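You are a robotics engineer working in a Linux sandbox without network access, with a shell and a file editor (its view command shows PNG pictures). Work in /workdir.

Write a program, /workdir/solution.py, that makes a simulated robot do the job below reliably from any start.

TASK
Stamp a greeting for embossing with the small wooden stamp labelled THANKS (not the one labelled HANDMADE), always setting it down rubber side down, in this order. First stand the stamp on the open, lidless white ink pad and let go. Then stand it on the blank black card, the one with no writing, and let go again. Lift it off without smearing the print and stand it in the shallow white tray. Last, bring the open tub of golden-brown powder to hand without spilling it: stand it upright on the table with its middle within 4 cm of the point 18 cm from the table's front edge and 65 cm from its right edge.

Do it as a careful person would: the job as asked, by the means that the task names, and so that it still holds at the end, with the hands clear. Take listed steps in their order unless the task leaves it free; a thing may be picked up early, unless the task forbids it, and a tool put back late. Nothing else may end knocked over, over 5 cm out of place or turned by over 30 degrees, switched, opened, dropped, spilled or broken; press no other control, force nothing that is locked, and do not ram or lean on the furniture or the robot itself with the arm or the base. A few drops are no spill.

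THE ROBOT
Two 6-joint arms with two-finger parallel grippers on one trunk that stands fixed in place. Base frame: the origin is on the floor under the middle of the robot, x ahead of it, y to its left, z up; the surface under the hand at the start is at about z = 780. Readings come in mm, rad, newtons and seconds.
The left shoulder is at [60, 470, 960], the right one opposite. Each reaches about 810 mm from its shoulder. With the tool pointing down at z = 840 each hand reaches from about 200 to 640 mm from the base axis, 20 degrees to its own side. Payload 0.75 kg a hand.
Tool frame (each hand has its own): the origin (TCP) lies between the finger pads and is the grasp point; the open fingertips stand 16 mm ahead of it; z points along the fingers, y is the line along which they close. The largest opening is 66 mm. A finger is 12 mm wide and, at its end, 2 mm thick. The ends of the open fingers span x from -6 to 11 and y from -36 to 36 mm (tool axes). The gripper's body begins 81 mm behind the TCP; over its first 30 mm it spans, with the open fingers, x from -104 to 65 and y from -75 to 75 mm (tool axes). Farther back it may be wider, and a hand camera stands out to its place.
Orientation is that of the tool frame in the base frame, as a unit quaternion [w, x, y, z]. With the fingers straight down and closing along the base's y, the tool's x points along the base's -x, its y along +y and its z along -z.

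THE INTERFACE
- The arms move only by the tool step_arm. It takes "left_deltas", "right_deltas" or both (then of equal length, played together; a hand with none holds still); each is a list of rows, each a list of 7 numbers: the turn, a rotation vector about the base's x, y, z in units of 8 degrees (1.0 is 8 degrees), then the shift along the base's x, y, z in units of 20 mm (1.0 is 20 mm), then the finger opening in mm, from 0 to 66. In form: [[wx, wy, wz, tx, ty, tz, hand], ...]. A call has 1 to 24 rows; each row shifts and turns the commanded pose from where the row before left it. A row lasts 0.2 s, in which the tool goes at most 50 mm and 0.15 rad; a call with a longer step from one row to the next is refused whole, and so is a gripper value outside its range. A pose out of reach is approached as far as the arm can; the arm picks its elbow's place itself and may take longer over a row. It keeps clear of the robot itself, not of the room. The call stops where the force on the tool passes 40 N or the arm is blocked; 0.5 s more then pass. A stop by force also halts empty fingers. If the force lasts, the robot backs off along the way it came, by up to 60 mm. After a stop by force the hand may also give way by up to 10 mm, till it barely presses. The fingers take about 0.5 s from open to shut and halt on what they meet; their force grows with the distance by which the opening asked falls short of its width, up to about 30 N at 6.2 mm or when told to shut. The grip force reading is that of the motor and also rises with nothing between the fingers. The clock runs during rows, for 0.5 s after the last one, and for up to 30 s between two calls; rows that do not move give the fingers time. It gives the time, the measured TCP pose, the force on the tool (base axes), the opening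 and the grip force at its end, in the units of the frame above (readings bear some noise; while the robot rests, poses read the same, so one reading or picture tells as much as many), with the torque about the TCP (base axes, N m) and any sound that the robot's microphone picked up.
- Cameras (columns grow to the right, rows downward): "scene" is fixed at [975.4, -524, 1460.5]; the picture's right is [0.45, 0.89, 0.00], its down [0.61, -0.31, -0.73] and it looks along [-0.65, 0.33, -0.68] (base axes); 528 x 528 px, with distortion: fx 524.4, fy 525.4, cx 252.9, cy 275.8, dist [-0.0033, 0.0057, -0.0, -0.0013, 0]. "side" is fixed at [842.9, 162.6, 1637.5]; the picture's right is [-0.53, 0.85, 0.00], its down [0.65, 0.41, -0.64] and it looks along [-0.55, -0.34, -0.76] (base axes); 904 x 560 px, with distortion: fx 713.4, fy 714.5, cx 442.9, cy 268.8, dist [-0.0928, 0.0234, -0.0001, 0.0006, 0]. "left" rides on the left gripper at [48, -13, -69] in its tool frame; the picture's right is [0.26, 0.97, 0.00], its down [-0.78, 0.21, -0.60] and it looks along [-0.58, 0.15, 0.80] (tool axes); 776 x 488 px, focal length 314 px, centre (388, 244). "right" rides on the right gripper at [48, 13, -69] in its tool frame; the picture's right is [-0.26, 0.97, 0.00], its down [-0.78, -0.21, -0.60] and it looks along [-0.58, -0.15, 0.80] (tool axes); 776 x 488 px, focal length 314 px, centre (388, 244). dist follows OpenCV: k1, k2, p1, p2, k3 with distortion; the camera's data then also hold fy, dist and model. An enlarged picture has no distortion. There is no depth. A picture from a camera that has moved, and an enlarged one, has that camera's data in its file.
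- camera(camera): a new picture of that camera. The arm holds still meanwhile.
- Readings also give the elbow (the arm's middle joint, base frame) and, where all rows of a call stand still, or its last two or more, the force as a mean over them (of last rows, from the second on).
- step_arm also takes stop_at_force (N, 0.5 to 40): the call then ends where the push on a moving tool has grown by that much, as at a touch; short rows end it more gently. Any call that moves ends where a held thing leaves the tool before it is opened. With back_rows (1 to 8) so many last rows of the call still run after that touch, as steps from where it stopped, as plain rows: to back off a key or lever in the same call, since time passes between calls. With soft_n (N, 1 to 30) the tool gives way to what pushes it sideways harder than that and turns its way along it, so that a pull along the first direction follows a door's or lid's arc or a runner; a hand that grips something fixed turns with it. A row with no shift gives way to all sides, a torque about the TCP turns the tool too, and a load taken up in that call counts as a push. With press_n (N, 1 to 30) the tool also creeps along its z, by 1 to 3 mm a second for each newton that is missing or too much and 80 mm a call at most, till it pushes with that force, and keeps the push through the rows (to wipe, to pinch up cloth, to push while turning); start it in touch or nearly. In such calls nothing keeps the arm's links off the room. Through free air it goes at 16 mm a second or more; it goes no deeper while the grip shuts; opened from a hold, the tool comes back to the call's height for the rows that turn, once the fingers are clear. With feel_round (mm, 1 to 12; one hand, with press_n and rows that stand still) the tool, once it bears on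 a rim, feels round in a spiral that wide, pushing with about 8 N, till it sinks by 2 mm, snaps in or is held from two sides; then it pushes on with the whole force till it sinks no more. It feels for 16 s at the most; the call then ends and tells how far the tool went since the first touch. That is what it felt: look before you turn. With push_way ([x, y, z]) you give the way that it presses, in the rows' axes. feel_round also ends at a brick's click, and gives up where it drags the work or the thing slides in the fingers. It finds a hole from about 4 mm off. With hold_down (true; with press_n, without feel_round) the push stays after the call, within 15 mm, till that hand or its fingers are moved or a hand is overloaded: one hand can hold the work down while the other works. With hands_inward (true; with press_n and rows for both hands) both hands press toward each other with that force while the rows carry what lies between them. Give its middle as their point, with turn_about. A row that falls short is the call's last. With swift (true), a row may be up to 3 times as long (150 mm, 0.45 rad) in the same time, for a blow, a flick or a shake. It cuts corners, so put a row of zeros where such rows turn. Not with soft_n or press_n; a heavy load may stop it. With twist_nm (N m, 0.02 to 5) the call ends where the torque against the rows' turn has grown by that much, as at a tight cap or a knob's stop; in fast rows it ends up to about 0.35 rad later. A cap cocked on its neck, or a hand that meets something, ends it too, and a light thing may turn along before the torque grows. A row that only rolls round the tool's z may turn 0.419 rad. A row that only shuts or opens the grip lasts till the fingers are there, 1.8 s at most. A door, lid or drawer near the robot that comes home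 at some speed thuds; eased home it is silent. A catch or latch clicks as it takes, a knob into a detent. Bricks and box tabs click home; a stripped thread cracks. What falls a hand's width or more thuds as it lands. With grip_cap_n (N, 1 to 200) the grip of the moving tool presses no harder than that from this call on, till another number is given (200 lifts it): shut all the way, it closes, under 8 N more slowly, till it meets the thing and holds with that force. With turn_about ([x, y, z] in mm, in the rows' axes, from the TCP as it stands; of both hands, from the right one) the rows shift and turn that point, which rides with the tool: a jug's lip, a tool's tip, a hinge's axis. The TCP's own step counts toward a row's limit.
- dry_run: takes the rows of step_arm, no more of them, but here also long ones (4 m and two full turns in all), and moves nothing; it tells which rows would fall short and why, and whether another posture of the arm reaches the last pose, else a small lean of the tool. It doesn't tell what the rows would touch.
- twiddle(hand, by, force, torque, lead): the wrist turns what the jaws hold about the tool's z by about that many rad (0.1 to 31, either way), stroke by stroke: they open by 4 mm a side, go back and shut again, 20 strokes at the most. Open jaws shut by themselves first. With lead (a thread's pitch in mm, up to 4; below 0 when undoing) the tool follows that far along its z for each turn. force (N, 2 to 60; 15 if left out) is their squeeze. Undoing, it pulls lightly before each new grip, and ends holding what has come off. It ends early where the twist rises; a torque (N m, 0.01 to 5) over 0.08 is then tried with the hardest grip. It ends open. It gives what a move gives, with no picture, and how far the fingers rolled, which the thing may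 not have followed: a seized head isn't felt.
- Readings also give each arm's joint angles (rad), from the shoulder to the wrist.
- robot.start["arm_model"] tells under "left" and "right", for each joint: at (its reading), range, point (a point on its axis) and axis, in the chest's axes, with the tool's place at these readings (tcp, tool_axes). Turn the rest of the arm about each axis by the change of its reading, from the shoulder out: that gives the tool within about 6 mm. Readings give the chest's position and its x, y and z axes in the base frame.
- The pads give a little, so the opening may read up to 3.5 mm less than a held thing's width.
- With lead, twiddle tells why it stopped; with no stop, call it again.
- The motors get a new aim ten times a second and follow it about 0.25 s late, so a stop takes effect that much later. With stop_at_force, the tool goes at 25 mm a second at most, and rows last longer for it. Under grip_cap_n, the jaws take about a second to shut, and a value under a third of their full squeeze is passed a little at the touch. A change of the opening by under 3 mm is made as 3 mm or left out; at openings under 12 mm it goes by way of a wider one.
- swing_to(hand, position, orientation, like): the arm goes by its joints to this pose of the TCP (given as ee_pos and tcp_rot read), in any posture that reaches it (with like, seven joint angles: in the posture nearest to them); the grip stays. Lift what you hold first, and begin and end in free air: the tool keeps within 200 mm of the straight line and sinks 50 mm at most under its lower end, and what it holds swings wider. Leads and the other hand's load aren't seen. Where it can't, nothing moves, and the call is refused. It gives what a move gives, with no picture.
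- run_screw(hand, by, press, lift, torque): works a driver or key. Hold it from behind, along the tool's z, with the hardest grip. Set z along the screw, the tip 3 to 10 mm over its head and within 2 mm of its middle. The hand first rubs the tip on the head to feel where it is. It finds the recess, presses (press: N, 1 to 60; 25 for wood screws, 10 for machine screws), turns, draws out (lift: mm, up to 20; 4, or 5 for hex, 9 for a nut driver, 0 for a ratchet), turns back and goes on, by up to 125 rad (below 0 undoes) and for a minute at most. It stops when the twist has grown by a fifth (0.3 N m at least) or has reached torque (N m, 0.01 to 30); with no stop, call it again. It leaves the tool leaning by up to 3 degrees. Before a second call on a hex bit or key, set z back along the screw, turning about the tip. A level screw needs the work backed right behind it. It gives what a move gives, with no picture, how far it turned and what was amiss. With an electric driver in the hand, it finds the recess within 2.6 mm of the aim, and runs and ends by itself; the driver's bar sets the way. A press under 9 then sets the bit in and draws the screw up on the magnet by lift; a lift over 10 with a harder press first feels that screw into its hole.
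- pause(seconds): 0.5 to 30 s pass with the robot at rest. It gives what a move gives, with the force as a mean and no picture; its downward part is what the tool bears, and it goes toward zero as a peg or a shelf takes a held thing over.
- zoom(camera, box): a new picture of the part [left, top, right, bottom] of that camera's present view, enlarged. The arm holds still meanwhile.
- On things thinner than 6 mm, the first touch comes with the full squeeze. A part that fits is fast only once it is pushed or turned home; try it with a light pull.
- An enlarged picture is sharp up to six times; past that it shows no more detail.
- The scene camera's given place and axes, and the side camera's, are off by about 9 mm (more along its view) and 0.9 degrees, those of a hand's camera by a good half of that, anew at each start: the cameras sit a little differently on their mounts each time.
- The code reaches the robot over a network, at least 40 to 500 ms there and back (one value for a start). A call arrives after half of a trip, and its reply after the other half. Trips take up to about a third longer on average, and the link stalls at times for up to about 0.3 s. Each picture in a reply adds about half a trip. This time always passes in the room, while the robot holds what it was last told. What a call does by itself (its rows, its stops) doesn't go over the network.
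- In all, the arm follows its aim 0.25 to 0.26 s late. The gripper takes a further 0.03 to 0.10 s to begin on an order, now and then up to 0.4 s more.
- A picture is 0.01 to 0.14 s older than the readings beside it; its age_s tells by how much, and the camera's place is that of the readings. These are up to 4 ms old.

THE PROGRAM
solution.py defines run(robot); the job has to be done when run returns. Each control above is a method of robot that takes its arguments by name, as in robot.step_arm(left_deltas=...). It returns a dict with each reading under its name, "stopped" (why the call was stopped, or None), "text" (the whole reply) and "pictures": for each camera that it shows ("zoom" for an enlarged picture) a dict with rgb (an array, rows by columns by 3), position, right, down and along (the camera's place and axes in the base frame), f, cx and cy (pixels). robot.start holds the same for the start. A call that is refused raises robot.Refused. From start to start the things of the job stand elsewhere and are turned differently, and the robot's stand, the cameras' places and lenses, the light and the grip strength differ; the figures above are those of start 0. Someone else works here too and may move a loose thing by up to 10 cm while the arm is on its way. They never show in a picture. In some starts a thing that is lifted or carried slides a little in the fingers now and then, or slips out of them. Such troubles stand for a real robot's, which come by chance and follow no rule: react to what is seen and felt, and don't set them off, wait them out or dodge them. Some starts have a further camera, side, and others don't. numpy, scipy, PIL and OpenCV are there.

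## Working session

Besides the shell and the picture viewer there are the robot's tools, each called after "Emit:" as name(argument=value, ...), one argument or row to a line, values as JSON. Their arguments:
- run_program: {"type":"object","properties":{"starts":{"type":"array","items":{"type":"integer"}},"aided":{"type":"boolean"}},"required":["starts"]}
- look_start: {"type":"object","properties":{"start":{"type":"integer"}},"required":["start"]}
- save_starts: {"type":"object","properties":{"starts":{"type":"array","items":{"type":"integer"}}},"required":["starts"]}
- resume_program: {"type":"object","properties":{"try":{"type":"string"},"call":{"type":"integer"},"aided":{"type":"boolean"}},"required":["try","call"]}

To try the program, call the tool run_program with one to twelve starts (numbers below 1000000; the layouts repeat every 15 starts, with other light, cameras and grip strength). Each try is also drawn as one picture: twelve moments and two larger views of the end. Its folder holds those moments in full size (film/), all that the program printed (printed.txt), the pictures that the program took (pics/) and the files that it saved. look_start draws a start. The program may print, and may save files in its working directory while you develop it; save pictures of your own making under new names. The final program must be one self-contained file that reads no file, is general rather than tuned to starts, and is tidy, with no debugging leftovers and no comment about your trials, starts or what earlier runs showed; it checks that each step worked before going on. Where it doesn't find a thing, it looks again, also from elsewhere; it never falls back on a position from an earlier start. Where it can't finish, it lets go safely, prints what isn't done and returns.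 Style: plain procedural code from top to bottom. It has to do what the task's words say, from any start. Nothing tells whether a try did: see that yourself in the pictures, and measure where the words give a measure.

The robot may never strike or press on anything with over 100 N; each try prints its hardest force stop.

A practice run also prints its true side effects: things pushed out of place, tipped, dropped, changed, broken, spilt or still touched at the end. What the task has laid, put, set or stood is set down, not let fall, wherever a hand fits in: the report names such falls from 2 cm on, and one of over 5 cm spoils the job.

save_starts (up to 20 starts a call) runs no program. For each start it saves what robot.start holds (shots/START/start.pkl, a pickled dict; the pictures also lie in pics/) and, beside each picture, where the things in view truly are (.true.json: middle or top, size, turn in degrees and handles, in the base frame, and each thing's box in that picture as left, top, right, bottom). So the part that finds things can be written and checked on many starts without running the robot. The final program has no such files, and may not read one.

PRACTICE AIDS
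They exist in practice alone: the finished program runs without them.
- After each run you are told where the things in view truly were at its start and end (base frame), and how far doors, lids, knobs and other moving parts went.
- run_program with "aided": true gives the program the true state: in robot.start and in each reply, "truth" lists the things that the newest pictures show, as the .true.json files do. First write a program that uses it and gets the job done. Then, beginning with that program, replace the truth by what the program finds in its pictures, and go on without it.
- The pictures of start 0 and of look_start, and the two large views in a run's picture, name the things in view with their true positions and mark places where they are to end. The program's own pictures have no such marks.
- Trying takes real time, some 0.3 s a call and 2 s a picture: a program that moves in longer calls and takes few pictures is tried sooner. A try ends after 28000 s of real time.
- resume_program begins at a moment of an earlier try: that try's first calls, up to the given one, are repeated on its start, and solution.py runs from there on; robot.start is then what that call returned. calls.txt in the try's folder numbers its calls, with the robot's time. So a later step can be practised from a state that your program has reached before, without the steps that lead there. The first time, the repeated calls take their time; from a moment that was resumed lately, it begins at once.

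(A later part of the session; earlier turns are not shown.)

```bash
cd /workdir && cat src/d_see.py
```

```text
# ---------------------------------------------------------------- finding things

def colour_share(colour, tone):
    """How well these tones match a colour, from 0 to 1."""
    light, warm, red, burnt = cv2.split(tone)
    if colour.startswith("not "):
        return 1 - colour_share(colour[4:], tone)
    if colour == "black":
        return ramp(light, -0.8, -1.1) * ramp(red, 0.25, 0.1)
    if colour == "wood":
        return ramp(np.abs(warm - 0.03), 0.18, 0.12) * ramp(light, -0.55, -0.3)
    if colour == "table":
        return ramp(np.abs(warm), 0.14, 0.06) * ramp(light, -0.45, -0.15)
    if colour == "powder":
        return ramp(warm, 0.04, 0.11) * ramp(red, 0.3, 0.2) * ramp(light, -0.15, -0.3) * ramp(light, -1.3, -1.0)
    if colour == "red":
        return ramp(red, 0.2, 0.4)
    white = ramp(warm, -0.09, -0.17) * ramp(light, -0.8, -0.55)
    if colour == "blank":
        return white * ramp(cv2.dilate(light, np.ones((5, 5))) - light, 0.25, 0.12)
    return white * (ramp(warm, -0.24, -0.29) * (1 - burnt) if colour == "cool" else 1)


def chart(views, colours, corner, step, shape):
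    """Maps of colours as seen from above, merged over the views, and where they hold."""
    sums, weights = np.zeros((len(colours), *shape), np.float32), np.zeros(shape, np.float32)
    rows, columns = np.ogrid[:shape[0], :shape[1]]
    for view in views:
        flat, seen = flatten(view, tones(view), corner, step, shape, slant=2.0)
        x, y, z = corner - eye(view)[0]
        weight = seen * (z ** 2 / (z ** 2 + (x + step * columns) ** 2 + (y + step * rows) ** 2)) ** 3
        sums += [weight * colour_share(colour, flat) for colour in colours]
        weights += weight
    return sums / np.maximum(weights, 1e-6), (weights > 0).astype(np.float32)


def best_place(name, views, near, radius):
    """The place about a point that looks most like a thing: its pose, how well it fits and how much of it shows."""
    height, zones = LOOKS[name]
    step = 2.0
    half = int(np.hypot(*np.max([zone[2] for zone in zones], axis=0)) / 2 / step) + 1
    inner = (np.broadcast_to(radius, 2) / step).astype(int)
    corner = np.r_[near[:2] - (inner + half) * step, TABLE_Z + height]
    maps, seen = chart(views, [zone[0] for zone in zones], corner, step, tuple(2 * (inner + half)[::-1] + 1))
    maps = [(shares - zone[1]) / (1 - zone[1]) * seen for shares, zone in zip(maps, zones)]
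    y, x = np.mgrid[-half:half + 1, -half:half + 1] * step

    def stencils(angle):
        u, v = x * np.cos(angle) + y * np.sin(angle), y * np.cos(angle) - x * np.sin(angle)
        for _, _, outline, hole in zones:
            zone = ramp(outline_distance(u, v, outline, outline[1] / 10), 1, -1)
            zone *= ramp(outline_distance(u, v, hole, hole[1] / 10), -1, 1) if hole else 1
            yield (zone / zone.sum()).astype(np.float32)

    def score(layers, angle, window=np.s_[:, :]):
        parts = [cv2.matchTemplate(layer[window], stencil, cv2.TM_CCORR) for layer, stencil in zip(layers, stencils(angle))]
        return np.prod(np.maximum(parts, 1e-3), axis=0) ** (1 / len(parts))

    angles = np.arange(0, 180, 7.5) * DEG
    scores = np.array([score(maps, angle) for angle in angles])
    k, row, column = np.unravel_index(scores.argmax(), scores.shape)
    row, column = max(row - 2, 0), max(column - 2, 0)
    window = np.s_[row:row + 2 * half + 5, column:column + 2 * half + 5]
    angles = angles[k] + np.arange(-6, 7) * DEG
    scores = np.array([score(maps, angle, window) for angle in angles])
    k, down, across = np.unravel_index(scores.argmax(), scores.shape)
    shown = score([seen] * len(zones), angles[k], window)[down, across]
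    place = corner[:2] + (np.array([column + across, row + down]) + half) * step
    return (np.r_[place, TABLE_Z + THINGS[name].top], about_z(angles[k])), scores.max() / shown, shown


def find_goal(views):
    """Where the tub is to stand, measured from the table's front and right edges; None if they are not seen."""
    step, shape, corner = 2.0, (600, 400), np.array([0.0, -1300.0, TABLE_Z])
    (table,), seen = chart(views, ["table"], corner, step, shape)
    rows, columns = np.nonzero(seen)
    places, values = corner[:2] + np.c_[columns, rows] * step, table[rows, columns]

    def edge(chosen, angles):
        best = (0.0, None, None)
        for angle in angles:
            normal = np.array([np.cos(angle), np.sin(angle)])
            along = places[chosen] @ normal
            cells = ((along - along.min()) / step).astype(int)
            counts = np.convolve(np.bincount(cells), np.ones(5), "valid")
            means = np.convolve(np.bincount(cells, values[chosen]), np.ones(5), "valid") / np.maximum(counts, 1)
            rise = (means[5:] - means[:-5]) * ramp(np.minimum(counts[5:], counts[:-5]), 100, 350)
            if rise.max() > best[0]:
                best = rise.max(), normal, along.min() + (rise.argmax() + 5) * step
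        return best

    rise, ahead, front = edge((places[:, 1] > -950) & (places[:, 0] < 450), np.arange(-15, 15.1, 0.5) * DEG)
    if rise < 0.3:
        return None
    depth = places @ ahead - front
    square = np.arctan2(ahead[1], ahead[0]) + np.arange(88, 92.1, 0.5) * DEG
    rise, leftward, right = edge((depth > 20) & (depth < 260) & (places[:, 1] < -600), square)
    if rise < 0.3:
        return None
    return np.r_[np.linalg.solve([ahead, leftward], [front + GOAL_FROM_FRONT, right + GOAL_FROM_RIGHT]), TABLE_Z]


def label_image(step, blur):
    """The label's middle, 38 by 18 mm, ink as 1; columns along x, rows along y."""
    fine = np.zeros((180, 380), np.uint8)
    cv2.fillPoly(fine, [np.reshape(letter, (-1, 2)).astype(np.int32) * 2 + [379, 179] for letter in LETTERS], 255, shift=1)
    fine = cv2.GaussianBlur(fine.astype(np.float32) / 255, (0, 0), 10 * blur)
    return cv2.resize(fine, (round(38 / step), round(18 / step)), interpolation=cv2.INTER_AREA)


def ink_image(view, pose, blur):
    """How much darker the picture is than its surroundings, smoothed over so many mm at the distance of a pose."""
    scale = view.lens[0, 0] / np.linalg.norm(pose[0] - eye(view)[0])
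    green = cv2.GaussianBlur(view.rgb[..., 1], (0, 0), 0.5)
    paper = cv2.morphologyEx(green, cv2.MORPH_CLOSE, np.ones((2 * int(5 * scale) + 1,) * 2, np.uint8))
    ink = 1 - (view.rgb[..., 1] + np.float32(4)) / (cv2.GaussianBlur(paper, (0, 0), scale) + np.float32(4))
    return cv2.GaussianBlur(ink, (0, 0), max(blur * scale, 0.3))


def match_label(view, poses):
    """The best match with THANKS within 10 mm of any of these poses, in their planes: its likeness and pose."""
    camera, template, ink = eye(view), label_image(1.0, 0.7), ink_image(view, poses[0], 0.6)
    shape = np.array(template.shape[::-1]) + 20
    best = -1.0, poses[0]
    for pose in poses:
        position, rotation = compose(inverse(camera), pose)
        if -position @ rotation[:, 2] < 0.15 * np.linalg.norm(position):
            continue
        warp = view.lens @ np.c_[rotation[:, :2], position - rotation[:, :2] @ (shape - 1) / 2]
        flat = cv2.warpPerspective(ink, warp, tuple(shape), flags=cv2.INTER_LINEAR | cv2.WARP_INVERSE_MAP)
        _, likeness, _, shift = cv2.minMaxLoc(cv2.matchTemplate(flat, template, cv2.TM_CCOEFF_NORMED))
        if likeness > best[0]:
            best = likeness, (placed(pose, np.array([shift[0] - 10, shift[1] - 10, 0])), pose[1])
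    return best


def fit_label(view, pose):
    """The stamp's exact pose from its label, starting near it: the likeness with THANKS and the pose."""
    camera, x = eye(view), np.zeros(6)
    rows, columns = np.mgrid[:45, :95].reshape(2, -1)
    points = np.c_[columns - 47, rows - 22, 0 * rows] * 0.4

    def moved(x):
        return compose(pose, (x[:3], turn(x[3:] * DEG)))

    def standard(values):
        return (values - values.mean()) / (values.std() + 1e-6)

    def misfit(x, ink, template):
        pixels = project(view.lens, camera, placed(moved(x), points))
        values = map_coordinates(ink, pixels.T[::-1], float, order=1, mode="nearest")
        return np.r_[standard(values) - template, x * [0, 0, 0.3, 0.1, 0.1, 0]]

    for blur in (1.0, 0.35):
        template = standard(label_image(0.4, blur).ravel())
        fit = least_squares(misfit, x, args=(ink_image(view, pose, blur), template), max_nfev=25)
        x = fit.x
    return 1 - np.mean(fit.fun[:-6] ** 2) / 2, moved(x)


def find_stamp(views, near, radius, fallen=False):
    """The label about a point that is most like THANKS, on an upright or a fallen stamp: its likeness and pose."""
    height, tips = STAMP_HEIGHT + 4, [np.eye(3)]
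    if fallen:
        height, tips = 22, [about_x(a * DEG) for a in (-90, -40, 40, 90)] + [about_y(a * DEG) for a in (-25, 25)]
    rotations = [about_z(angle) @ tip for tip in tips for angle in np.arange(0, 360, 7.5) * DEG]
    reach = np.broadcast_to(radius, 2) + 30.0
    corner, best = np.r_[near[:2] - reach, TABLE_Z + height], (0.0, None)
    for view in views:
        flat, seen = flatten(view, tones(view), corner, 2.0, tuple(reach[::-1].astype(int)), slant=1.6)
        light = np.where(seen, flat[..., 0], 0)
        ink = cv2.morphologyEx(light, cv2.MORPH_BLACKHAT, np.ones((9, 9)))
        spots = cv2.GaussianBlur(np.minimum(ink, 0.8), (0, 0), 3)
        spots *= ramp(cv2.GaussianBlur(colour_share("wood", flat) * seen, (0, 0), 5), 0.2, 0.5)
        rows, columns = np.nonzero((spots == cv2.dilate(spots, np.ones((9, 9)))) & (spots > 0.1))
        for k in np.argsort(-spots[rows, columns])[:8]:
            place = corner + [2 * columns[k], 2 * rows[k], 0]
            likeness, pose = match_label(view, [(place, rotation) for rotation in rotations])
            if likeness > 0.65:
                for flip in (0, np.pi):
                    best = max(best, fit_label(view, (pose[0], pose[1] @ about_z(flip))), key=lambda fit: fit[0])
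    return best


def fit_rim(view, pose, heights=TABLE_Z + TUB_HEIGHT + np.arange(-4, 13)):
    """The tub's exact pose from the bright line of its rim, starting near it; None if the rim is not made out."""
    step, half, span = 0.5, 124, 32
    y, x = np.mgrid[-half:half + 1, -half:half + 1] * step
    lines = {}
    for angle in heading_of(pose[1]) + np.arange(-8, 8.1, 1) * DEG:
        u, v = x * np.cos(angle) + y * np.sin(angle), y * np.cos(angle) - x * np.sin(angle)
        line = ramp(np.abs(outline_distance(u, v, TUB_RIM, TUB_CORNER)), 1.0, 0.2).astype(np.float32)
        lines[angle] = line / line.sum()
    scale = view.lens[0, 0] / np.linalg.norm(pose[0] - eye(view)[0])
    light = np.log(cv2.GaussianBlur(view.rgb[..., 2].astype(np.float32), (0, 0), 0.35 * scale) + 25)
    best = 0.12, None
    for z in heights:
        flat, seen = flatten(view, light, np.r_[pose[0][:2] - (half + span) * step, z], step, (2 * (half + span) + 1,) * 2)
        ridges = np.minimum(cv2.morphologyEx(flat, cv2.MORPH_TOPHAT, np.ones((7, 7))) / 0.15, 1)
        ridges = cv2.GaussianBlur((ridges - 0.4) * seen, (0, 0), 0.8)
        for angle, line in lines.items():
            _, share, _, shift = cv2.minMaxLoc(cv2.matchTemplate(ridges, line, cv2.TM_CCORR))
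            if share > best[0]:
                best = share, (np.r_[pose[0][:2] + (np.array(shift) - span) * step, z], about_z(angle))
    dbg('rim', best[0], best[1] and best[1][0])  #D
    return best[1]


def levelled(pose):
    """A pose without its lean, if that is too small to be real."""
    return pose if lean_of(pose[1]) > 6 * DEG else (pose[0], about_z(np.arctan2(pose[1][1, 0], pose[1][0, 0])))


def read_stamp(view, pose):
    """The stamp's exact pose if the view shows it close to this one or a little lower, else None."""
    guesses = [(pose[0] - drop * UP, pose[1] @ about_z(angle * DEG)) for drop in (0, 3, 6, 10, 14) for angle in range(-21, 22, 7)]
    likeness, pose = fit_label(view, match_label(view, guesses)[1])
    dbg('label', likeness, pose[0], heading_of(pose[1]) / DEG, lean_of(pose[1]) / DEG)  #D
    return pose if likeness > 0.87 else None


def find(name, views, near, radius):
    """A thing's pose if the views show it plainly about a point, else None."""
    if name == "stamp":
        for fallen in (False, True):
            likeness, pose = find_stamp(views, near, radius, fallen)
            dbg('find', name, fallen, likeness, pose and (pose[0], heading_of(pose[1]) / DEG, lean_of(pose[1]) / DEG))  #D
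            if likeness > 0.92:
                return levelled(pose)
        return None
    pose, fit, shown = best_place(name, views, near, radius)
    dbg('find', name, fit, shown, pose[0], heading_of(pose[1]) / DEG)  #D
    return pose if fit > 0.68 and shown > 0.55 else None


def find_bare_places(views, goal):
    """Points in the front part of the table with nothing on it near them."""
    step, corner = 5.0, np.array([goal[0] - GOAL_FROM_FRONT, -550.0, TABLE_Z])
    (table,), _ = chart(views, ["table"], corner, step, (170, 60))
    rows, columns = np.nonzero(cv2.blur(table, (17, 17), borderType=cv2.BORDER_CONSTANT)[10::10, 10::10] > 0.75)
    return corner + np.c_[columns + 1, rows + 1, 0 * rows] * 10 * step
```

```bash
cd /workdir && cat src/e_act.py
```

```text
# ---------------------------------------------------------------- looking and planning

def seek(room, name, arms):
    """Look for a thing about its last place, from ever further viewpoints. False if it is not found."""
    near, views = np.r_[room.places[name][0][:2], TABLE_Z + THINGS[name].top], []
    for shift in SEARCH_SHIFTS:
        options = [(*viewpoint(arm, near + [*shift, 0]), arm) for arm in arms]
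        cost, pose, arm = min(options, key=lambda option: option[0] + np.linalg.norm(hand_pose(option[2])[0] - near) / 300)
        if cost == np.inf:
            continue
        use(room.arms, arm)
        arrived = travel(arm, pose)
        if arm.load is not None and not holds_stamp(arm):
            return False
        if not arrived:
            continue
        if arm.load is None and arm.grip != WIDE_OPEN:
            set_grip(arm, WIDE_OPEN)
        views.append(snap(arm))
        if arm.load is None and name != "stamp":
            views[-1].load = compose(inverse(hand_pose(arm)), room.places["stamp"])
        found = find(name, views[-1:], near, 160)
        if found is None and name != "stamp" and len(views) > 1:
            found = find(name, views, near, 160)
        if found:
            room.places[name] = (name == "tub" and fit_rim(views[-1], found)) or found
            return True
    if any(arm.load is not None for arm in arms):
        return False
    found = find(name, survey(room.arms, 1), np.array(WORK_MIDDLE), WORK_SPAN)
    room.places[name] = found or room.places[name]
    return found is not None


def clearance(room, points, names):
    """The least distance of these points from the named things; of the tray, only the wall counts."""
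    least = np.inf
    for name in names:
        x, y, z = placed(inverse(room.places[name]), points).T
        aside = outline_distance(x, y, THINGS[name].size, 10)
        if name == "tray":
            aside = np.maximum(aside, -aside - 20)
        least = min(least, np.maximum(aside, z).min())
    return least


def effort(room, arm, pose, opening, obstacles=OBSTACLES, lift=35):
    """The cost of working with the hand at a pose: the arm's strain and the nearness of other things."""
    cost = max(strain(arm, pose), strain(arm, raised(pose, lift)))
    if cost == np.inf or placed(pose, HAND_CORNERS)[:, 2].min() < TABLE_Z + 12:
        return np.inf
    free = clearance(room, placed(pose, np.vstack([*finger_hulls(opening), HAND_CORNERS])), obstacles)
    return cost + 4 * ramp(free, 8, 2) + 10 * ramp(free, 2, -8) if free > -8 else np.inf


def upright_grasps():
    """Ways to hold the standing stamp: a penalty, the hand's pose in the stamp's axes, and the opening."""
    grasps = []
    for quarter, (penalty, opening) in enumerate(((0.0, 50.0), (1.5, WIDE_OPEN)) * 2):
        for tilt in (-20, 0, 8, 16, 22, 28, 33, 40):
            rotation = hand_rotation(quarter * 90 * DEG, tilt * DEG)
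            tip = (abs(tilt) / 20 - 16.5) * UP
            grasps.append((penalty + (tilt / 25) ** 2 + 3 * (not 0 <= tilt < 35), (tip - rotation @ TIP, rotation), opening))
    return grasps


def rolling_grasps(side):
    """Ways to hold a stamp that lies with this side up by its ends, the hand leaning toward the label."""
    rotations = [(roll, about_x(-side * roll * DEG) @ hand_rotation(flip * 90 * DEG)) for roll in (46, 52, 58, 64) for flip in (-1, 1)]
    return [(abs(roll - 52) / 12, (-STAMP_HEIGHT / 2 * UP - rotation @ TIP, rotation), WIDE_OPEN) for roll, rotation in rotations]


def best_spot(room, arm, grasp, opening, spots, heading=None):
    """The easiest of these spots for a stamp that is held so: the cost and the spot."""
    best = np.inf, None
    for penalty, spot in spots:
        pose = compose(spot, grasp)
        penalty += 0 if heading is None else 0.3 * abs(heading_of(pose[1]) - heading)
        if penalty < best[0]:
            best = min(best, (penalty + effort(room, arm, pose, opening), spot), key=lambda option: option[0])
    return best


def with_onward_cost(room, spots, later_spots):
    """These spots, each also bearing the cost of taking the stamp from there to one of the later spots."""
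    ways = [(penalty + best_spot(room, arm, grasp, opening, later_spots)[0], arm, grasp, opening)
            for arm in room.arms for penalty, grasp, opening in upright_grasps()]
    ways.sort(key=lambda way: way[0])
    costed = []
    for penalty, spot in spots:
        least = DEAD_END
        for cost, arm, grasp, opening in ways:
            if cost < least:
                least = min(least, cost + effort(room, arm, compose(spot, grasp), opening))
        costed.append((penalty + least, spot))
    return costed


def spots_on(room, name):
    """Poses in which the stamp stands well inside a thing, each with a penalty for its nearness to the edge."""
    thing, spots = THINGS[name], []
    corners = box_points(STAMP_SIZE, [0])
    shifts = [(x, y) for x in (0, -30, 30) for y in (0, -12, 12)] if name == "tray" else [(0, 0)]
    for x, y in shifts:
        for angle in np.arange(0, 360, 30 if name == "tray" else 10) * DEG:
            spot = np.array([x, y, thing.floor - thing.top + STAMP_HEIGHT]), about_z(angle)
            margin = -outline_distance(*placed(spot, corners).T[:2], thing.room).max()
            if margin > 3:
                spots.append((3 * ramp(margin, 16, 3) ** 2 + np.hypot(x, y) / 100, compose(room.places[name], spot)))
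    return with_onward_cost(room, spots, spots_on(room, "tray")) if name == "card" else spots


def spots_aside(room, near, rolls=(0,)):
    """Poses in which the stamp bears on the bare table, upright or still rolled by some degrees, with penalties."""
    spots = []
    for place in room.bare_places:
        if clearance(room, place[None], [*OBSTACLES, "card"]) > 45:
            for roll in np.array(rolls) * DEG:
                height = STAMP_HEIGHT * np.cos(roll) + STAMP_SIZE[1] / 2 * abs(np.sin(roll))
                penalty = np.linalg.norm((place - near)[:2]) / 100 + 5 * abs(roll)
                spots += [(penalty, (place + height * UP, about_z(angle) @ about_x(roll))) for angle in np.arange(0, 360, 30) * DEG]
    return sorted(spots, key=lambda option: option[0])


def lies_on_side(stamp):
    return lean_of(stamp[1]) > 60 * DEG


def stands_on(room, name):
    """Whether the stamp stands upright on a thing with all four corners."""
    thing, stamp = THINGS[name], room.places["stamp"]
    x, y, z = placed(compose(inverse(room.places[name]), stamp), box_points(STAMP_SIZE, [-STAMP_HEIGHT])).T
    inside = outline_distance(x, y, thing.room).max() < (12 if name == "tray" else 4)
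    return inside and np.abs(z + thing.top - thing.floor).max() < 7 and lean_of(stamp[1]) < 10 * DEG


def best_move(room, grasps, target, spots):
    """The arm and grasp with which the stamp gets most easily to one of these spots, or None."""
    best = np.inf, None
    for arm in room.arms:
        for penalty, grasp, opening in grasps:
            pose = compose(room.places["stamp"], grasp)
            cost = penalty + effort(room, arm, pose, opening)
            if cost < best[0]:
                cost += best_spot(room, arm, grasp, opening, spots, heading_of(pose[1]))[0]
            if cost < best[0]:
                best = cost, SimpleNamespace(arm=arm, grasp=grasp, opening=opening, target=target, spots=spots)
    dbg('plan', target, best[0], best[1] and (best[1].arm.side, round(heading_of(compose(room.places["stamp"], best[1].grasp)[1]) / DEG), round(180 - lean_of(best[1].grasp[1]) / DEG), best[1].opening))  #D
    return best[1]


def plan_stamp(room, name):
    """The next move toward a thing: straight onto it, or first onto the table to right the stamp or change grip."""
    stamp = room.places["stamp"]
    if lies_on_side(stamp):
        side = np.sign(stamp[1][2, 1])
        return best_move(room, rolling_grasps(side), "table", spots_aside(room, stamp[0], side * np.array([5, 15, 25])))
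    spots = spots_on(room, name)
    move = best_move(room, upright_grasps(), name, spots)
    if move is None:
        halts = with_onward_cost(room, spots_aside(room, stamp[0]), spots)
        move = best_move(room, upright_grasps(), "table", [halt for halt in halts if halt[0] < DEAD_END])
    return move


def wall_grasp(end, shift, flip, tilt, lean):
    """The hand's pose in the tub's axes for a pinch on one of its short walls, the tips leaning inward."""
    rotation = about_y(end * lean) @ hand_rotation(flip * 90 * DEG, tilt)
    return np.array([end * (TUB_RIM[0] / 2 + 2), shift, -12.5]) - rotation @ TIP, rotation


def tub_outline(pose):
    """Points round the tub's body and clips at the height of its foot."""
    x, y = np.array([[55, 0], [52, 36], [55, 18], [28, 45], [28, 64], [0, 64]]).T
    return placed(pose, np.array([[a * u, b * v, -TUB_HEIGHT] for u, v in zip(x, y) for a in (-1, 1) for b in (-1, 1)]))


def plan_tub(room):
    """The easiest pinch and place for the tub (with the grasp as it is once the tub hangs level), or None."""
    tub, places, best = room.places["tub"], [], (np.inf, None)
    for dx, dy in [(0, 0)] + [(r * np.cos(a), r * np.sin(a)) for r in (10, 20) for a in np.arange(0, 360, 45) * DEG]:
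        for angle in np.arange(-180, 180, 15) * DEG:
            place = room.goal + [dx, dy, TUB_HEIGHT], about_z(angle) @ tub[1]
            free = clearance(room, tub_outline(place), ["pad", "tray", "card"])
            if free > -10:
                places.append((np.hypot(dx, dy) / 8 + 0.5 * abs(angle) + 4 * ramp(free, 18, 3) + max(3 - free, 0), place))
    places.sort(key=lambda option: option[0])
    ways = [(end, shift, flip, tilt * DEG, lean * DEG) for end in (-1, 1) for flip in (-1, 1) for shift in (0, -12, 12)
            for tilt in (0, 10, 20, 28, 35, 42) for lean in (5, 12, 18, 24)]
    for arm in room.arms:
        for way in ways:
            grasp, level = wall_grasp(*way), wall_grasp(*way[:4], 5 * DEG)
            cost = abs(way[1]) / 15 + (way[3] / (25 * DEG)) ** 2 + (way[4] / (14 * DEG)) ** 2
            cost += effort(room, arm, compose(tub, grasp), PINCH_OPENING, ["pad", "tray"], 25)
            for penalty, place in places:
                if cost + penalty >= best[0]:
                    break
                total = cost + penalty + effort(room, arm, compose(place, level), PINCH_OPENING, ["pad", "tray"], 25)
                if total < best[0]:
                    best = total, SimpleNamespace(arm=arm, grasp=grasp, level=level, place=place)
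                    chosen = way  #D
    dbg('plan tub', best[0], best[1] and (best[1].arm.side, chosen[:3], round(chosen[3] / DEG), round(chosen[4] / DEG), best[1].place[0] - room.goal, round(heading_of(best[1].place[1]) / DEG)))  #D
    return best[1]


# ---------------------------------------------------------------- handling

def grips(arm):
    return arm.grip == 0 and arm.width > 1


def carry(arm, pose, pace):
    """Take the load to a pose in short stages. False if the robot stopped or the fingers lost it."""
    start = hand_pose(arm)
    distance, angle = gap(start, pose)
    stages = int(max(distance, angle * 150) / 90) + 1
    return all(glide(arm, between(arm, start, pose, (k + 1) / stages), pace) and grips(arm) for k in range(stages))


def lower(arm, expected_z):
    """Lower the load till the hand stays behind its aim; away from the expected height, till it clearly does."""
    z = hand_pose(arm)[0][2] - 4
    while grips(arm) and z > TABLE_Z - 5:
        z = min(z, hand_pose(arm)[0][2]) - 4
        nod(arm, z)
        reached = hand_pose(arm)[0][2]
        dbg('touch', reached - expected_z, 'short', reached - z)  #D
        if reached - z > (4.5 if reached < expected_z + 7 else 11):
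            break
    relax(arm)


def touch_down(arm, pose):
    """Lower the load onto a pose until it bears. False if it is lost or bears at quite another height."""
    if not settle(arm, swung(arm, pose, 9), 2.5, pace=8) and hand_pose(arm)[0][2] > pose[0][2] + 18:
        return False
    lower(arm, pose[0][2])
    return grips(arm) and abs(hand_pose(arm)[0][2] - pose[0][2]) < 12


def let_go(arm, opening):
    """Open the fingers gently, and draw them back along their length."""
    arm.grip, arm.load = min(arm.width + 8, opening), None
    relax(arm)
    set_grip(arm, opening)
    glide(arm, backed(hand_pose(arm), 50), 10)


def holds_stamp(arm):
    return arm.load is not None and arm.grip == 0 and np.abs(np.subtract(STAMP_SIZE, arm.width)).min() < 5


def held_pose(arm):
    return compose(hand_pose(arm), arm.load)


def read_load(view):
    """Note how the stamp sits in the fingers, for it may slide. False if its label is not made out."""
    arm = view.arm
    stamp = read_stamp(view, held_pose(arm))
    if stamp is not None:
        dbg('slid', compose(inverse(held_pose(arm)), stamp)[0], turn_vector(held_pose(arm)[1].T @ stamp[1]) / DEG, arm.width)  #D
        arm.load = view.load = compose(inverse(hand_pose(arm)), stamp)
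    return stamp is not None


def shut_while_rising(arm):
    """Take up the shoulder's dead travel and shut the fingers on the way up: gripped on the card, the stamp would smear."""
    moved = arm.q[1] + shoulder_turn(arm, -1.5)[1]
    aim = arm.q - np.where(np.arange(6) == 1, arm.lag[1], arm.lag.mean(axis=0)) + shoulder_turn(arm, 5)
    for _ in range(24):
        aim = aim + shoulder_turn(arm, -2)
        if not send(arm, [aim]) or arm.q[1] < moved:
            break
    dbg('slack', _)  #D
    send(arm, [aim + shoulder_turn(arm, -height) for height in (2, 4, 6.5, 9, 12, 20, 20)], [arm.grip] + [0] * 6)


def pick_stamp(room, move):
    """Centre the fingers on the stamp by its label, so that they do not shift it, and lift it. True if it is held."""
    arm = move.arm
    use(room.arms, arm)
    if not travel(arm, backed(compose(room.places["stamp"], move.grasp), 60)):
        return False
    set_grip(arm, move.opening)
    for step in range(18):
        if not lies_on_side(room.places["stamp"]):
            stamp = read_stamp(snap(arm), room.places["stamp"])
            if stamp is None:
                return False
            room.places["stamp"] = levelled(stamp)
        here, wanted = hand_pose(arm), swung(arm, compose(room.places["stamp"], move.grasp), -2.5)
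        (along, across, ahead), rotation = compose(inverse(here), wanted)
        twist = wrap(heading_of(wanted[1]) - heading_of(here[1]))
        dbg('centre', np.array([along, across, ahead]), twist / DEG)  #D
        slack = 1 + max(step - 8, 0) / 3
        if ahead > 34 or (ahead > 12 and max(abs(across), abs(along)) > 4 * slack):
            moved = glide(arm, backed(wanted, 24), 10)
        elif max(abs(along), abs(ahead)) > 2.5 * slack or np.linalg.norm(turn_vector(rotation)) > 2 * DEG * slack:
            moved = glide(arm, backed(wanted, 3 * (ahead > 12)), 8)
        elif abs(across) > 0.6 * slack or abs(twist) > 0.8 * DEG * slack:
            moved = glide(arm, (here[0] + across * here[1][:, 1], about_z(twist) @ here[1]))
        else:
            arm.load = compose(inverse(here), room.places["stamp"])
            if clearance(room, room.places["stamp"][0][None] * [1, 1, 0], ["card"]) < 28:
                shut_while_rising(arm)
            else:
                set_grip(arm, 0)
                nod(arm, here[0][2] + 20)
            dbg_truth('grasped %.1f' % arm.width)  #D
            return holds_stamp(arm)
        if not moved:
            break
    return False


def carry_stamp(room, arm, stamp):
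    """Bring the held stamp to a pose, low but over whatever lies between. False if that failed."""
    start = held_pose(arm)
    way = np.linspace(start[0], stamp[0], 40) * [1, 1, 0]
    tops = [room.places[name][0][2] + 10 * (name == "tub") for name in OBSTACLES if clearance(room, way, [name]) < 45]
    over = max(stamp[0][2], max([TABLE_Z + 5] + tops) + STAMP_HEIGHT + 16)
    for stop in (raised(start, over - start[0][2]), raised(stamp, over - stamp[0][2]), stamp):
        pose = compose(stop, inverse(arm.load))
        for _ in range(2):
            if gap(hand_pose(arm), pose)[0] > 6 and not carry(arm, pose, 18):
                return False
    return holds_stamp(arm)


def ease_down(arm, spot):
    """Lower the stamp in small steps till it all but touches at a spot: pressed on, it would shift the card."""
    settle(arm, swung(arm, compose(spot, inverse(arm.load)), 13), pace=8)
    corners = box_points(STAMP_SIZE, [-STAMP_HEIGHT])
    for _ in range(30):
        if not holds_stamp(arm) or not read_load(snap(arm)):
            break
        rest = placed(held_pose(arm), corners)[:, 2].min() - placed(spot, corners)[:, 2].min()
        dbg('ease', rest, held_pose(arm)[0] - spot[0], lean_of(held_pose(arm)[1]) / DEG)  #D
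        if rest < 3.2:
            return np.linalg.norm((held_pose(arm)[0] - spot[0])[:2]) < 12
        send(arm, [arm.aim + shoulder_turn(arm, max(0.55 * (rest - 3.5), 0.8))])
    return False


def deliver_stamp(room, arm, opening, target, spots):
    """Carry the held stamp over a thing, see that this is still there, and lower the stamp onto it."""
    for _ in range(4):
        read_load(snap(arm))
        spot = best_spot(room, arm, inverse(arm.load), opening, spots, heading_of(hand_pose(arm)[1]))[1]
        if spot is None or not carry_stamp(room, arm, raised(spot, 28)):
            return False
        view = snap(arm)
        read_load(view)
        if target != "table":
            _, fit, shown = best_place(target, [view], room.places[target][0], 4)
            dbg('still', target, fit, shown)  #D
            if fit < 0.8 or shown < 0.12:
                if not seek(room, target, [arm]):
                    return False
                spots = spots_on(room, target)
                continue
        return ease_down(arm, spot) if target == "card" else touch_down(arm, compose(spot, inverse(arm.load)))
    return False


def move_stamp(room, move):
    """Pick the stamp up, stand it on the move's target or else on the table, and let go. True if on the target."""
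    arm = move.arm
    delivered = pick_stamp(room, move) and deliver_stamp(room, arm, move.opening, move.target, move.spots)
    dbg_truth('delivered %s' % delivered)  #D
    if not delivered and grips(arm):
        if not (holds_stamp(arm) and deliver_stamp(room, arm, move.opening, "table", spots_aside(room, held_pose(arm)[0]))):
            lower(arm, TABLE_Z + STAMP_HEIGHT)
    if arm.load is not None:
        room.places["stamp"] = held_pose(arm)
    let_go(arm, move.opening)
    return delivered


def stand_stamp_on(room, name):
    """Stand the stamp on a thing and let go. True once it is seen standing there."""
    for _ in range(10):
        move = plan_stamp(room, name)
        if move is None and all(seek(room, thing, room.arms) for thing in THINGS):
            move = plan_stamp(room, name)
        if move is None:
            return False
        delivered = move_stamp(room, move)
        stamp = read_stamp(snap(move.arm), room.places["stamp"])
        dbg_truth('released')  #D
        if stamp is not None and lean_of(stamp[1]) < 20 * DEG:
            room.places["stamp"] = levelled(stamp)
        elif not seek(room, "stamp", room.arms):
            return False
        if not seek(room, name, room.arms):
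            return False
        # A stamp that slipped onto the pad or into the tray is set down anew; on the card it has made its print.
        if stands_on(room, name) and (delivered or name == "card"):
            return True
    return False


def pinch_tub(room, move, look_twice):
    """Close the fingers on the tub's wall, aimed by its rim. True if they hold it."""
    arm = move.arm
    use(room.arms, arm)
    if not travel(arm, backed(compose(room.places["tub"], move.grasp), 60)):
        return False
    set_grip(arm, PINCH_OPENING)
    tub = fit_rim(snap(arm), room.places["tub"])
    if tub is None or gap(tub, room.places["tub"])[0] > 12:
        return False
    room.places["tub"] = tub
    if not settle(arm, backed(compose(tub, move.grasp), 24), 3):
        return False
    closer = fit_rim(snap(arm), tub, tub[0][2] + np.arange(-1, 2))
    if closer is not None and gap(closer, tub)[0] < 5:
        room.places["tub"] = closer
    elif look_twice:
        return False
    if not settle(arm, compose(room.places["tub"], move.grasp)):
        return False
    for opening in (13, 7, 0):
        set_grip(arm, opening)
    dbg_truth('pinched %.1f' % arm.width, arm)  #D
    return grips(arm) and arm.width < 13


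def deliver_tub(room, move):
    """Lift the pinched tub a little, carry it level to its place and lower it till it bears."""
    arm, tub, place = move.arm, room.places["tub"], move.place
    way = np.concatenate([tub_outline((spot, tub[1])) for spot in np.linspace(tub[0], place[0], 12)])
    tops = [room.places[name][0][2] + TUB_HEIGHT for name in ("pad", "tray") if clearance(room, way, [name]) < 15]
    over = max([tub[0][2]] + tops) + 16
    lifted = compose(raised(tub, over - tub[0][2]), move.grasp)
    settle(arm, lifted, 4)
    dbg_truth('tub lifted', arm)  #D
    if not grips(arm) or hand_pose(arm)[0][2] < lifted[0][2] - 12:
        return False
    if not carry(arm, compose(raised(place, over - place[0][2]), move.level), 10):
        return False
    dbg_truth('tub over', arm)  #D
    return touch_down(arm, compose(place, move.level))


def tub_at_goal(room):
    x, y, z = room.places["tub"][0] - room.goal
    return np.hypot(x, y) < GOAL_RADIUS - 12 and abs(z - TUB_HEIGHT) < 5


def fetch_tub(room):
    """Stand the tub at the goal, clear of the pad as that now lies. True once it is seen standing there."""
    seek(room, "pad", room.arms)
    for attempt in range(10):
        if not seek(room, "tub", room.arms):
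            return False
        if tub_at_goal(room):
            return True
        move = plan_tub(room)
        if move is None:
            return False
        if pinch_tub(room, move, look_twice=attempt % 2 == 0):
            delivered = deliver_tub(room, move)
            dbg_truth('tub delivered %s' % delivered, move.arm)  #D
            if not delivered:
                lower(move.arm, compose(move.place, move.level)[0][2])
            room.places["tub"] = compose(hand_pose(move.arm), inverse(move.level))
        let_go(move.arm, PINCH_OPENING)
    return False


# ---------------------------------------------------------------- the job

def take_stock(arms):
    """Survey the table: the room with the places of the five things and of the goal, or None."""
    for round_number in range(3):
        views = survey(arms, round_number)
        if not calibrate(arms, views):
            continue
        dbg_cal(arms)  #D
        places = {name: find(name, views, np.array(WORK_MIDDLE), WORK_SPAN) for name in THINGS}
        goal = find_goal(views)
        dbg('goal', goal)  #D
        if goal is not None and all(places.values()):
            return SimpleNamespace(arms=arms, places=places, goal=goal, bare_places=find_bare_places(views, goal))
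    return None


def do_job(arms, steps):
    """Take the steps in their order, striking each off the list once it is seen to be done."""
    room = take_stock(arms)
    if room is None:
        return
    for name in ("pad", "card", "tray"):
        if not stand_stamp_on(room, name):
            return
        steps.pop(0)
    if not fetch_tub(room):
        return
    steps[:] = ["keep the stamp standing in the tray"]
    if seek(room, "stamp", arms) and seek(room, "tray", arms):
        if stands_on(room, "tray") or stand_stamp_on(room, "tray"):
            steps.pop(0)


def run(robot):
    arms = [new_arm(robot, "right"), new_arm(robot, "left")]
    steps = ["stand the stamp on the ink pad", "stand it on the black card", "stand it in the tray", "fetch the tub"]
    try:
        do_job(arms, steps)
    except robot.Refused as refusal:
        print("The robot refused a call:", refusal)
    for arm in arms:
        if grips(arm):
            lower(arm, TABLE_Z + STAMP_HEIGHT)
            let_go(arm, min(arm.width + 20, WIDE_OPEN))
        park(arm)
    print("Not done: %s." % "; ".join(steps) if steps else "All steps are done.")
```

```bash
cd /workdir && cat dev/x_card.py dev/wrap.py dev/build.sh dev/var.py dev/ev.py dev/lib.py dev/cardlog.py; ls runs | tail -30
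```

```text
VAR=[3]
def pick_stamp(room, move):
    """Centre the fingers on the stamp by its label, so that they do not shift it, and lift it. True if it is held."""
    arm = move.arm
    use(room.arms, arm)
    if not travel(arm, backed(compose(room.places["stamp"], move.grasp), 60)):
        return False
    set_grip(arm, move.opening)
    for step in range(18):
        if not lies_on_side(room.places["stamp"]):
            stamp = read_stamp(snap(arm), room.places["stamp"])
            if stamp is None:
                return False
            room.places["stamp"] = levelled(stamp)
        here, wanted = hand_pose(arm), swung(arm, compose(room.places["stamp"], move.grasp), -2.5)
        (along, across, ahead), rotation = compose(inverse(here), wanted)
        twist = wrap(heading_of(wanted[1]) - heading_of(here[1]))
        dbg('centre', np.array([along, across, ahead]), twist / DEG)  #D
        slack = 1 + max(step - 8, 0) / 3
        if ahead > 34 or (ahead > 12 and max(abs(across), abs(along)) > 4 * slack):
            moved = glide(arm, backed(wanted, 24), 10)
        elif max(abs(along), abs(ahead)) > 2.5 * slack or np.linalg.norm(turn_vector(rotation)) > 2 * DEG * slack:
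            moved = glide(arm, backed(wanted, 3 * (ahead > 12)), 8)
        elif abs(across) > 0.6 * slack or abs(twist) > 0.8 * DEG * slack:
            moved = glide(arm, (here[0] + across * here[1][:, 1], about_z(twist) @ here[1]))
        else:
            arm.load = compose(inverse(here), room.places["stamp"])
            dbg('slack 0')
            send(arm, [arm.aim], [0], grip_cap_n=2)
            dbg('light', arm.width)
            nod(arm, here[0][2] + 20)
            send(arm, [arm.aim], grip_cap_n=200)
            dbg('VAR', VAR[0])
            dbg_truth('grasped %.1f' % arm.width)  #D
            return holds_stamp(arm)
        if not moved:
            break
        if VAR[0] == 3 and ahead < 34: relax(arm)
    return False


def do_job(arms, steps):
    room = take_stock(arms)
    stand_stamp_on(room, 'pad')
    rng = np.random.default_rng(int(room.goal[0] * 100))
    spots = [(0, s) for p, s in spots_on(room, 'card') if abs(wrap(heading_of(s[1]) - heading_of(room.places['card'][1]), np.pi / 2)) < 25 * DEG]
    for cyc in range(21):
        opts = []; VAR[0] = 3 + cyc % 2
        for arm in arms:
            for pen, grasp, opening in upright_grasps():
                c = pen + effort(room, arm, compose(room.places['stamp'], grasp), opening)
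                if c < 5 and opening < 60:
                    c += best_spot(room, arm, grasp, opening, spots)[0]
                    if c < 6: opts.append((c, arm, grasp, opening))
        opts = [o for o in opts if o[1].side == ('left' if cyc > 10 else 'right')] or opts
        c, arm, grasp, opening = opts[rng.integers(len(opts))]
        dbg('CYCLE', cyc, arm.side, 180 - lean_of(grasp[1]) / DEG, c)
        move_stamp(room, SimpleNamespace(arm=arm, grasp=grasp, opening=opening, target='card', spots=spots))
        st = read_stamp(snap(arm), room.places['stamp'])
        if st is not None: room.places['stamp'] = levelled(st)
        else: seek(room, 'stamp', arms)

# ---- development wrapper
import pickle as _pk, time as _tm, sys as _sys, traceback as _tb
_LOG=[]; _DBG=open('dbg.txt','w')
def dbg(*a):
    np.set_printoptions(suppress=True,precision=2,linewidth=200)
    print('[%d t=%.0f]'%(len(_LOG),_T[0]),*[round(float(x),3) if isinstance(x,(float,np.floating)) else x for x in a],file=_DBG,flush=True)
_ROOM=[]; _T=[0.]; _TRUTH={}
class _Proxy:
    def __init__(s,r): s._r=r; s.start=r.start; s.Refused=r.Refused
    def __getattr__(s,n):
        f=getattr(s._r,n)
        def g(**k):
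            r=f(**k); _T[0]=r.get('time',_T[0])
            for t in r.get('truth') or []:
                o=_TRUTH.get(t['name'],{})
                if 'centre' in o and np.linalg.norm(np.subtract(o['centre'],t['centre']))>8 and t['name'] not in('thanks wood stamp','left clip','right clip'): dbg('MOVED',t['name'],o['centre'],o.get('yaw'),t['centre'],t.get('yaw'))
                _TRUTH[t['name']]=t
            q={a:b for a,b in r.items() if a not in('pictures',)}
            q['pictures']={c:{a:b for a,b in p.items() if a!='rgb'} for c,p in (r.get('pictures') or {}).items()}
            _LOG.append((n,k,q))
            if r.get('stopped'): dbg('STOPPED',r['stopped'])
            if 'sound' in r.get('text','') or 'hear' in r.get('text',''): dbg('SOUND',[l for l in r['text'].split('\n') if 'sound' in l or 'hear' in l])
            return r
        return g
def dbg_truth(tag,arm=None):
    if not _TRUTH: return dbg('#',tag)
    if arm is not None: snap(arm)
    out=[]
    for n in (('champagne powder tub','left clip','right clip') if arm else ('thanks wood stamp',)):
        t=_TRUTH.get(n,{}); out+=[t.get(k) for k in (('now',) if 'clip' in n else ('centre','yaw','tilt'))]
    dbg('#',tag,'TRUE',*out)
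def dbg_cal(arms):
    for x in arms: dbg(x.side,x.offsets[:6]/DEG,x.offsets[6:],x.mount[0]-x.given_mount[0])
    _pk.dump([(x.offsets,x.mount,x.wood) for x in arms],open('cal.pkl','wb'))
_run=run
def run(robot):
    t0=_tm.time()
    for t in robot.start.get('truth') or []: _TRUTH[t['name']]=t
    try: _run(_Proxy(robot))
    finally:
        st=dict(robot.start); st['pictures']={c:{a:b for a,b in p.items() if a!='rgb'} for c,p in st['pictures'].items()}
        _pk.dump((st,_LOG),open('rec.pkl','wb')); dbg('real time',_tm.time()-t0,'cpu',_tm.process_time())
#!/bin/bash
# dev build: sources with debug lines + wrapper
cd /workdir; cat src/*.py "$@" dev/wrap.py > solution.py; python3 -m pyflakes solution.py 2>/dev/null; python3 -c "import ast;ast.parse(open('/workdir/solution.py').read())"; wc -l solution.py
# card motion per call for each closing variant
import sys,re; from lib import *
rows=[]
for run in sys.argv[1:]:
    run=run.rstrip('/').split('/')[-1]
    st,log=load_rec('/workdir/runs/'+run,pics=False); light=''
    for l in open('/workdir/runs/'+run+'/dbg.txt'):
        m=re.match(r'\[(\d+) t=\d+\] slack (\d+)',l)
        if m: e=int(m[1])
        m=re.match(r'\[(\d+) t=\d+\] VAR (\d+)',l)
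        if not m: continue
        f,v=int(m[1]),int(m[2]); side="left" if "left_deltas" in log[e][1] else "right"
        Ts=[truth(st,log,i) for i in range(e,f+1)]
        if np.hypot(*np.subtract(Ts[0]['thanks wood stamp']['centre'],Ts[0]['blank black card']['centre'])[:2])>25: continue
        cor=lambda T:np.array([v for k,v in T['blank black card'].items() if 'corner' in k][0])
        y=np.radians(Ts[0]['thanks wood stamp']['yaw']); ac=np.array([-np.sin(y),np.cos(y),0])
        s=''
        for i,(a,b) in enumerate(zip(Ts,Ts[1:])):
            r=log[e+i][2]; pv=log[e+i-1][2] if 'time' in log[e+i-1][2] else log[e+i-2][2]; ds=np.subtract(b['thanks wood stamp']['centre'],a['thanks wood stamp']['centre'])
            s+=' | %.1fs w%.1f F%.0f card %4.1f st %2.0f,%2.0f hz %2.0f'%(r['time']-pv['time'],r[side+'_gripper_width'],r[side+'_finger_force'],np.linalg.norm((cor(b)-cor(a)).mean(0)),ds@ac,ds[2],r[side+'_ee_pos'][2]-pv[side+'_ee_pos'][2])
        tot=np.linalg.norm((cor(Ts[-1])-cor(Ts[0])).mean(0))
        rows.append((v,tot,'%s %3d %s'%(run[9:],e,side[0])+s))
for v in sorted({r[0] for r in rows}):
    print('VAR',v,'mean',np.mean([r[1] for r in rows if r[0]==v]).round(2),sorted(round(float(r[1]),1) for r in rows if r[0]==v))
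    for r in sorted([r for r in rows if r[0]==v],key=lambda r:-r[1])[:5]: print('  %.1f'%r[1],r[2])
# ev.py runs... : things that moved while nothing was gripped, slips, stops
import sys; from lib import *
for run in sys.argv[1:]:
    run=run.rstrip('/').split('/')[-1]
    st,log=load_rec('/workdir/runs/'+run,pics=False); T={t['name']:t for t in st.get('truth') or []}; out=[]; w={'left':66,'right':66}
    for i,(n,k,r) in enumerate(log,1):
        held=min(w.values())<27.8
        for s in w: w[s]=r.get(s+'_gripper_width',w[s])
        held=held or min(w.values())<27.8
        if r.get('stopped'): out.append('%d STOP %s'%(i,r['stopped'][:70]))
        for t in r.get('truth') or []:
            o=T.get(t['name']); T[t['name']]=t
            if not o or 'centre' not in o or 'clip' in t['name']: continue
            d=np.subtract(t['centre'],o['centre'])
            if np.linalg.norm(d)>6 and not(held and t['name'] in('thanks wood stamp','champagne powder tub')): out.append('%d MOVED %s %s by %s yaw %s>%s tilt %s'%(i,t['name'],o['centre'],d,o.get('yaw'),t.get('yaw'),t.get('tilt')))
    d=open('/workdir/runs/'+run+'/dbg.txt').read()
    print(run,'plans',d.count('] plan'),'false',d.count('False'),*out,sep='\n    ' if 0 else ' | ')
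import pickle,glob,cv2,numpy as np,types,sys,os
np.set_printoptions(suppress=True,precision=2,linewidth=200)
def load_src(files=None):
    m=types.ModuleType('sol'); src=''.join(open(f).read() for f in (files or sorted(glob.glob('/workdir/src/*.py'))))
    open('/tmp/sol_cat.py','w').write(src)
    exec(compile(src,'/tmp/sol_cat.py','exec'),m.__dict__); m.dbg=m.dbg_truth=m.dbg_cal=lambda *a:None; return m
def load_rec(run,pics=True):
    st,log=pickle.load(open(run+'/rec.pkl','rb'))
    if pics:
        rd=lambda f:cv2.imread(f)[:,:,::-1].copy()
        for c,p in st['pictures'].items(): p['rgb']=rd(f'{run}/pics/000_{c}.png')
        fs=[f for f in sorted(glob.glob(run+'/pics/*.png'),key=lambda f:int(os.path.basename(f).split('_')[0])) if not os.path.basename(f).startswith('000_')]
        k=0
        for n,kw,r in log:
            for c,p in r['pictures'].items(): p['rgb']=rd(fs[k]); p['file']=fs[k]; k+=1
    return st,log
class Done(Exception): pass
class Replay:
    Refused=RuntimeError
    def __init__(s,run): s.start,s.log=load_rec(run); s.i=0
    def __getattr__(s,n):
        def g(**k):
            if n=='step_arm' and s.i<len(s.log) and s.log[s.i][0]!=n: return s.last
            while s.i<len(s.log) and s.log[s.i][0]=='step_arm' and n!='step_arm': s.last=s.log[s.i][2]; s.i+=1
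            if s.i>=len(s.log) or s.log[s.i][0]!=n: raise Done(s.i)
            s.i+=1
            if n=='step_arm': s.last=s.log[s.i-1][2]
            return s.log[s.i-1][2]
        return g
def truth(st,log,upto=None):
    T={}
    for r in [st]+[l[2] for l in log[:upto]]:
        for t in r.get('truth') or []: T[t['name']]=t
    return T
# calls in which the card moved, or in which the grip changed near the card
import sys; from lib import *
S=load_src()
for run in sys.argv[1:]:
    st,log=load_rec('/workdir/runs/'+run,pics=False); T={t['name']:t for t in st['truth']}; print(run); w={}
    def cs(T):
        c=T['blank black card']; k=[k for k in c if 'corner' in k][0]; return np.array(c[k]),np.array(T['thanks wood stamp']['centre']),T['thanks wood stamp']['yaw'],T['thanks wood stamp']['tilt']
    last=None
    for i,(n,k,r) in enumerate(log,1):
        for t in r.get('truth') or []: T[t['name']]=t
        if 'blank black card' not in T or 'thanks wood stamp' not in T: continue
        now=cs(T); ev=''
        for s in('left','right'):
            if s+'_gripper_width' in r:
                x=r[s+'_gripper_width']
                if s in w and (x<27.8)!=(w[s]<27.8): ev=s[0]+(' shut' if x<27.8 else ' open')
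                w[s]=x
        if last is not None:
            d=now[0]-last[0]
            if (ev and np.linalg.norm(now[0].mean(0)[:2]-now[1][:2])<30) or np.abs(d).max()>0.5: print(' ',i,ev,'card',d.mean(0)[:2],'max',np.abs(d).max(),'stamp',last[1],now[1]-last[1],now[2]-last[2],'tilt',last[3],now[3])
        last=now
010_start4
011_start0
011_start4
012_start1
012_start11
012_start2
012_start3
012_start5
012_start6
012_start7
012_start9
013_start0
013_start10
013_start11
013_start12
013_start13
013_start4
013_start8
013_start9
014_start14
014_start16
014_start18
014_start24
015_start16
015_start4
015_start8
016_start16
016_start4
017_start16
017_start8
```

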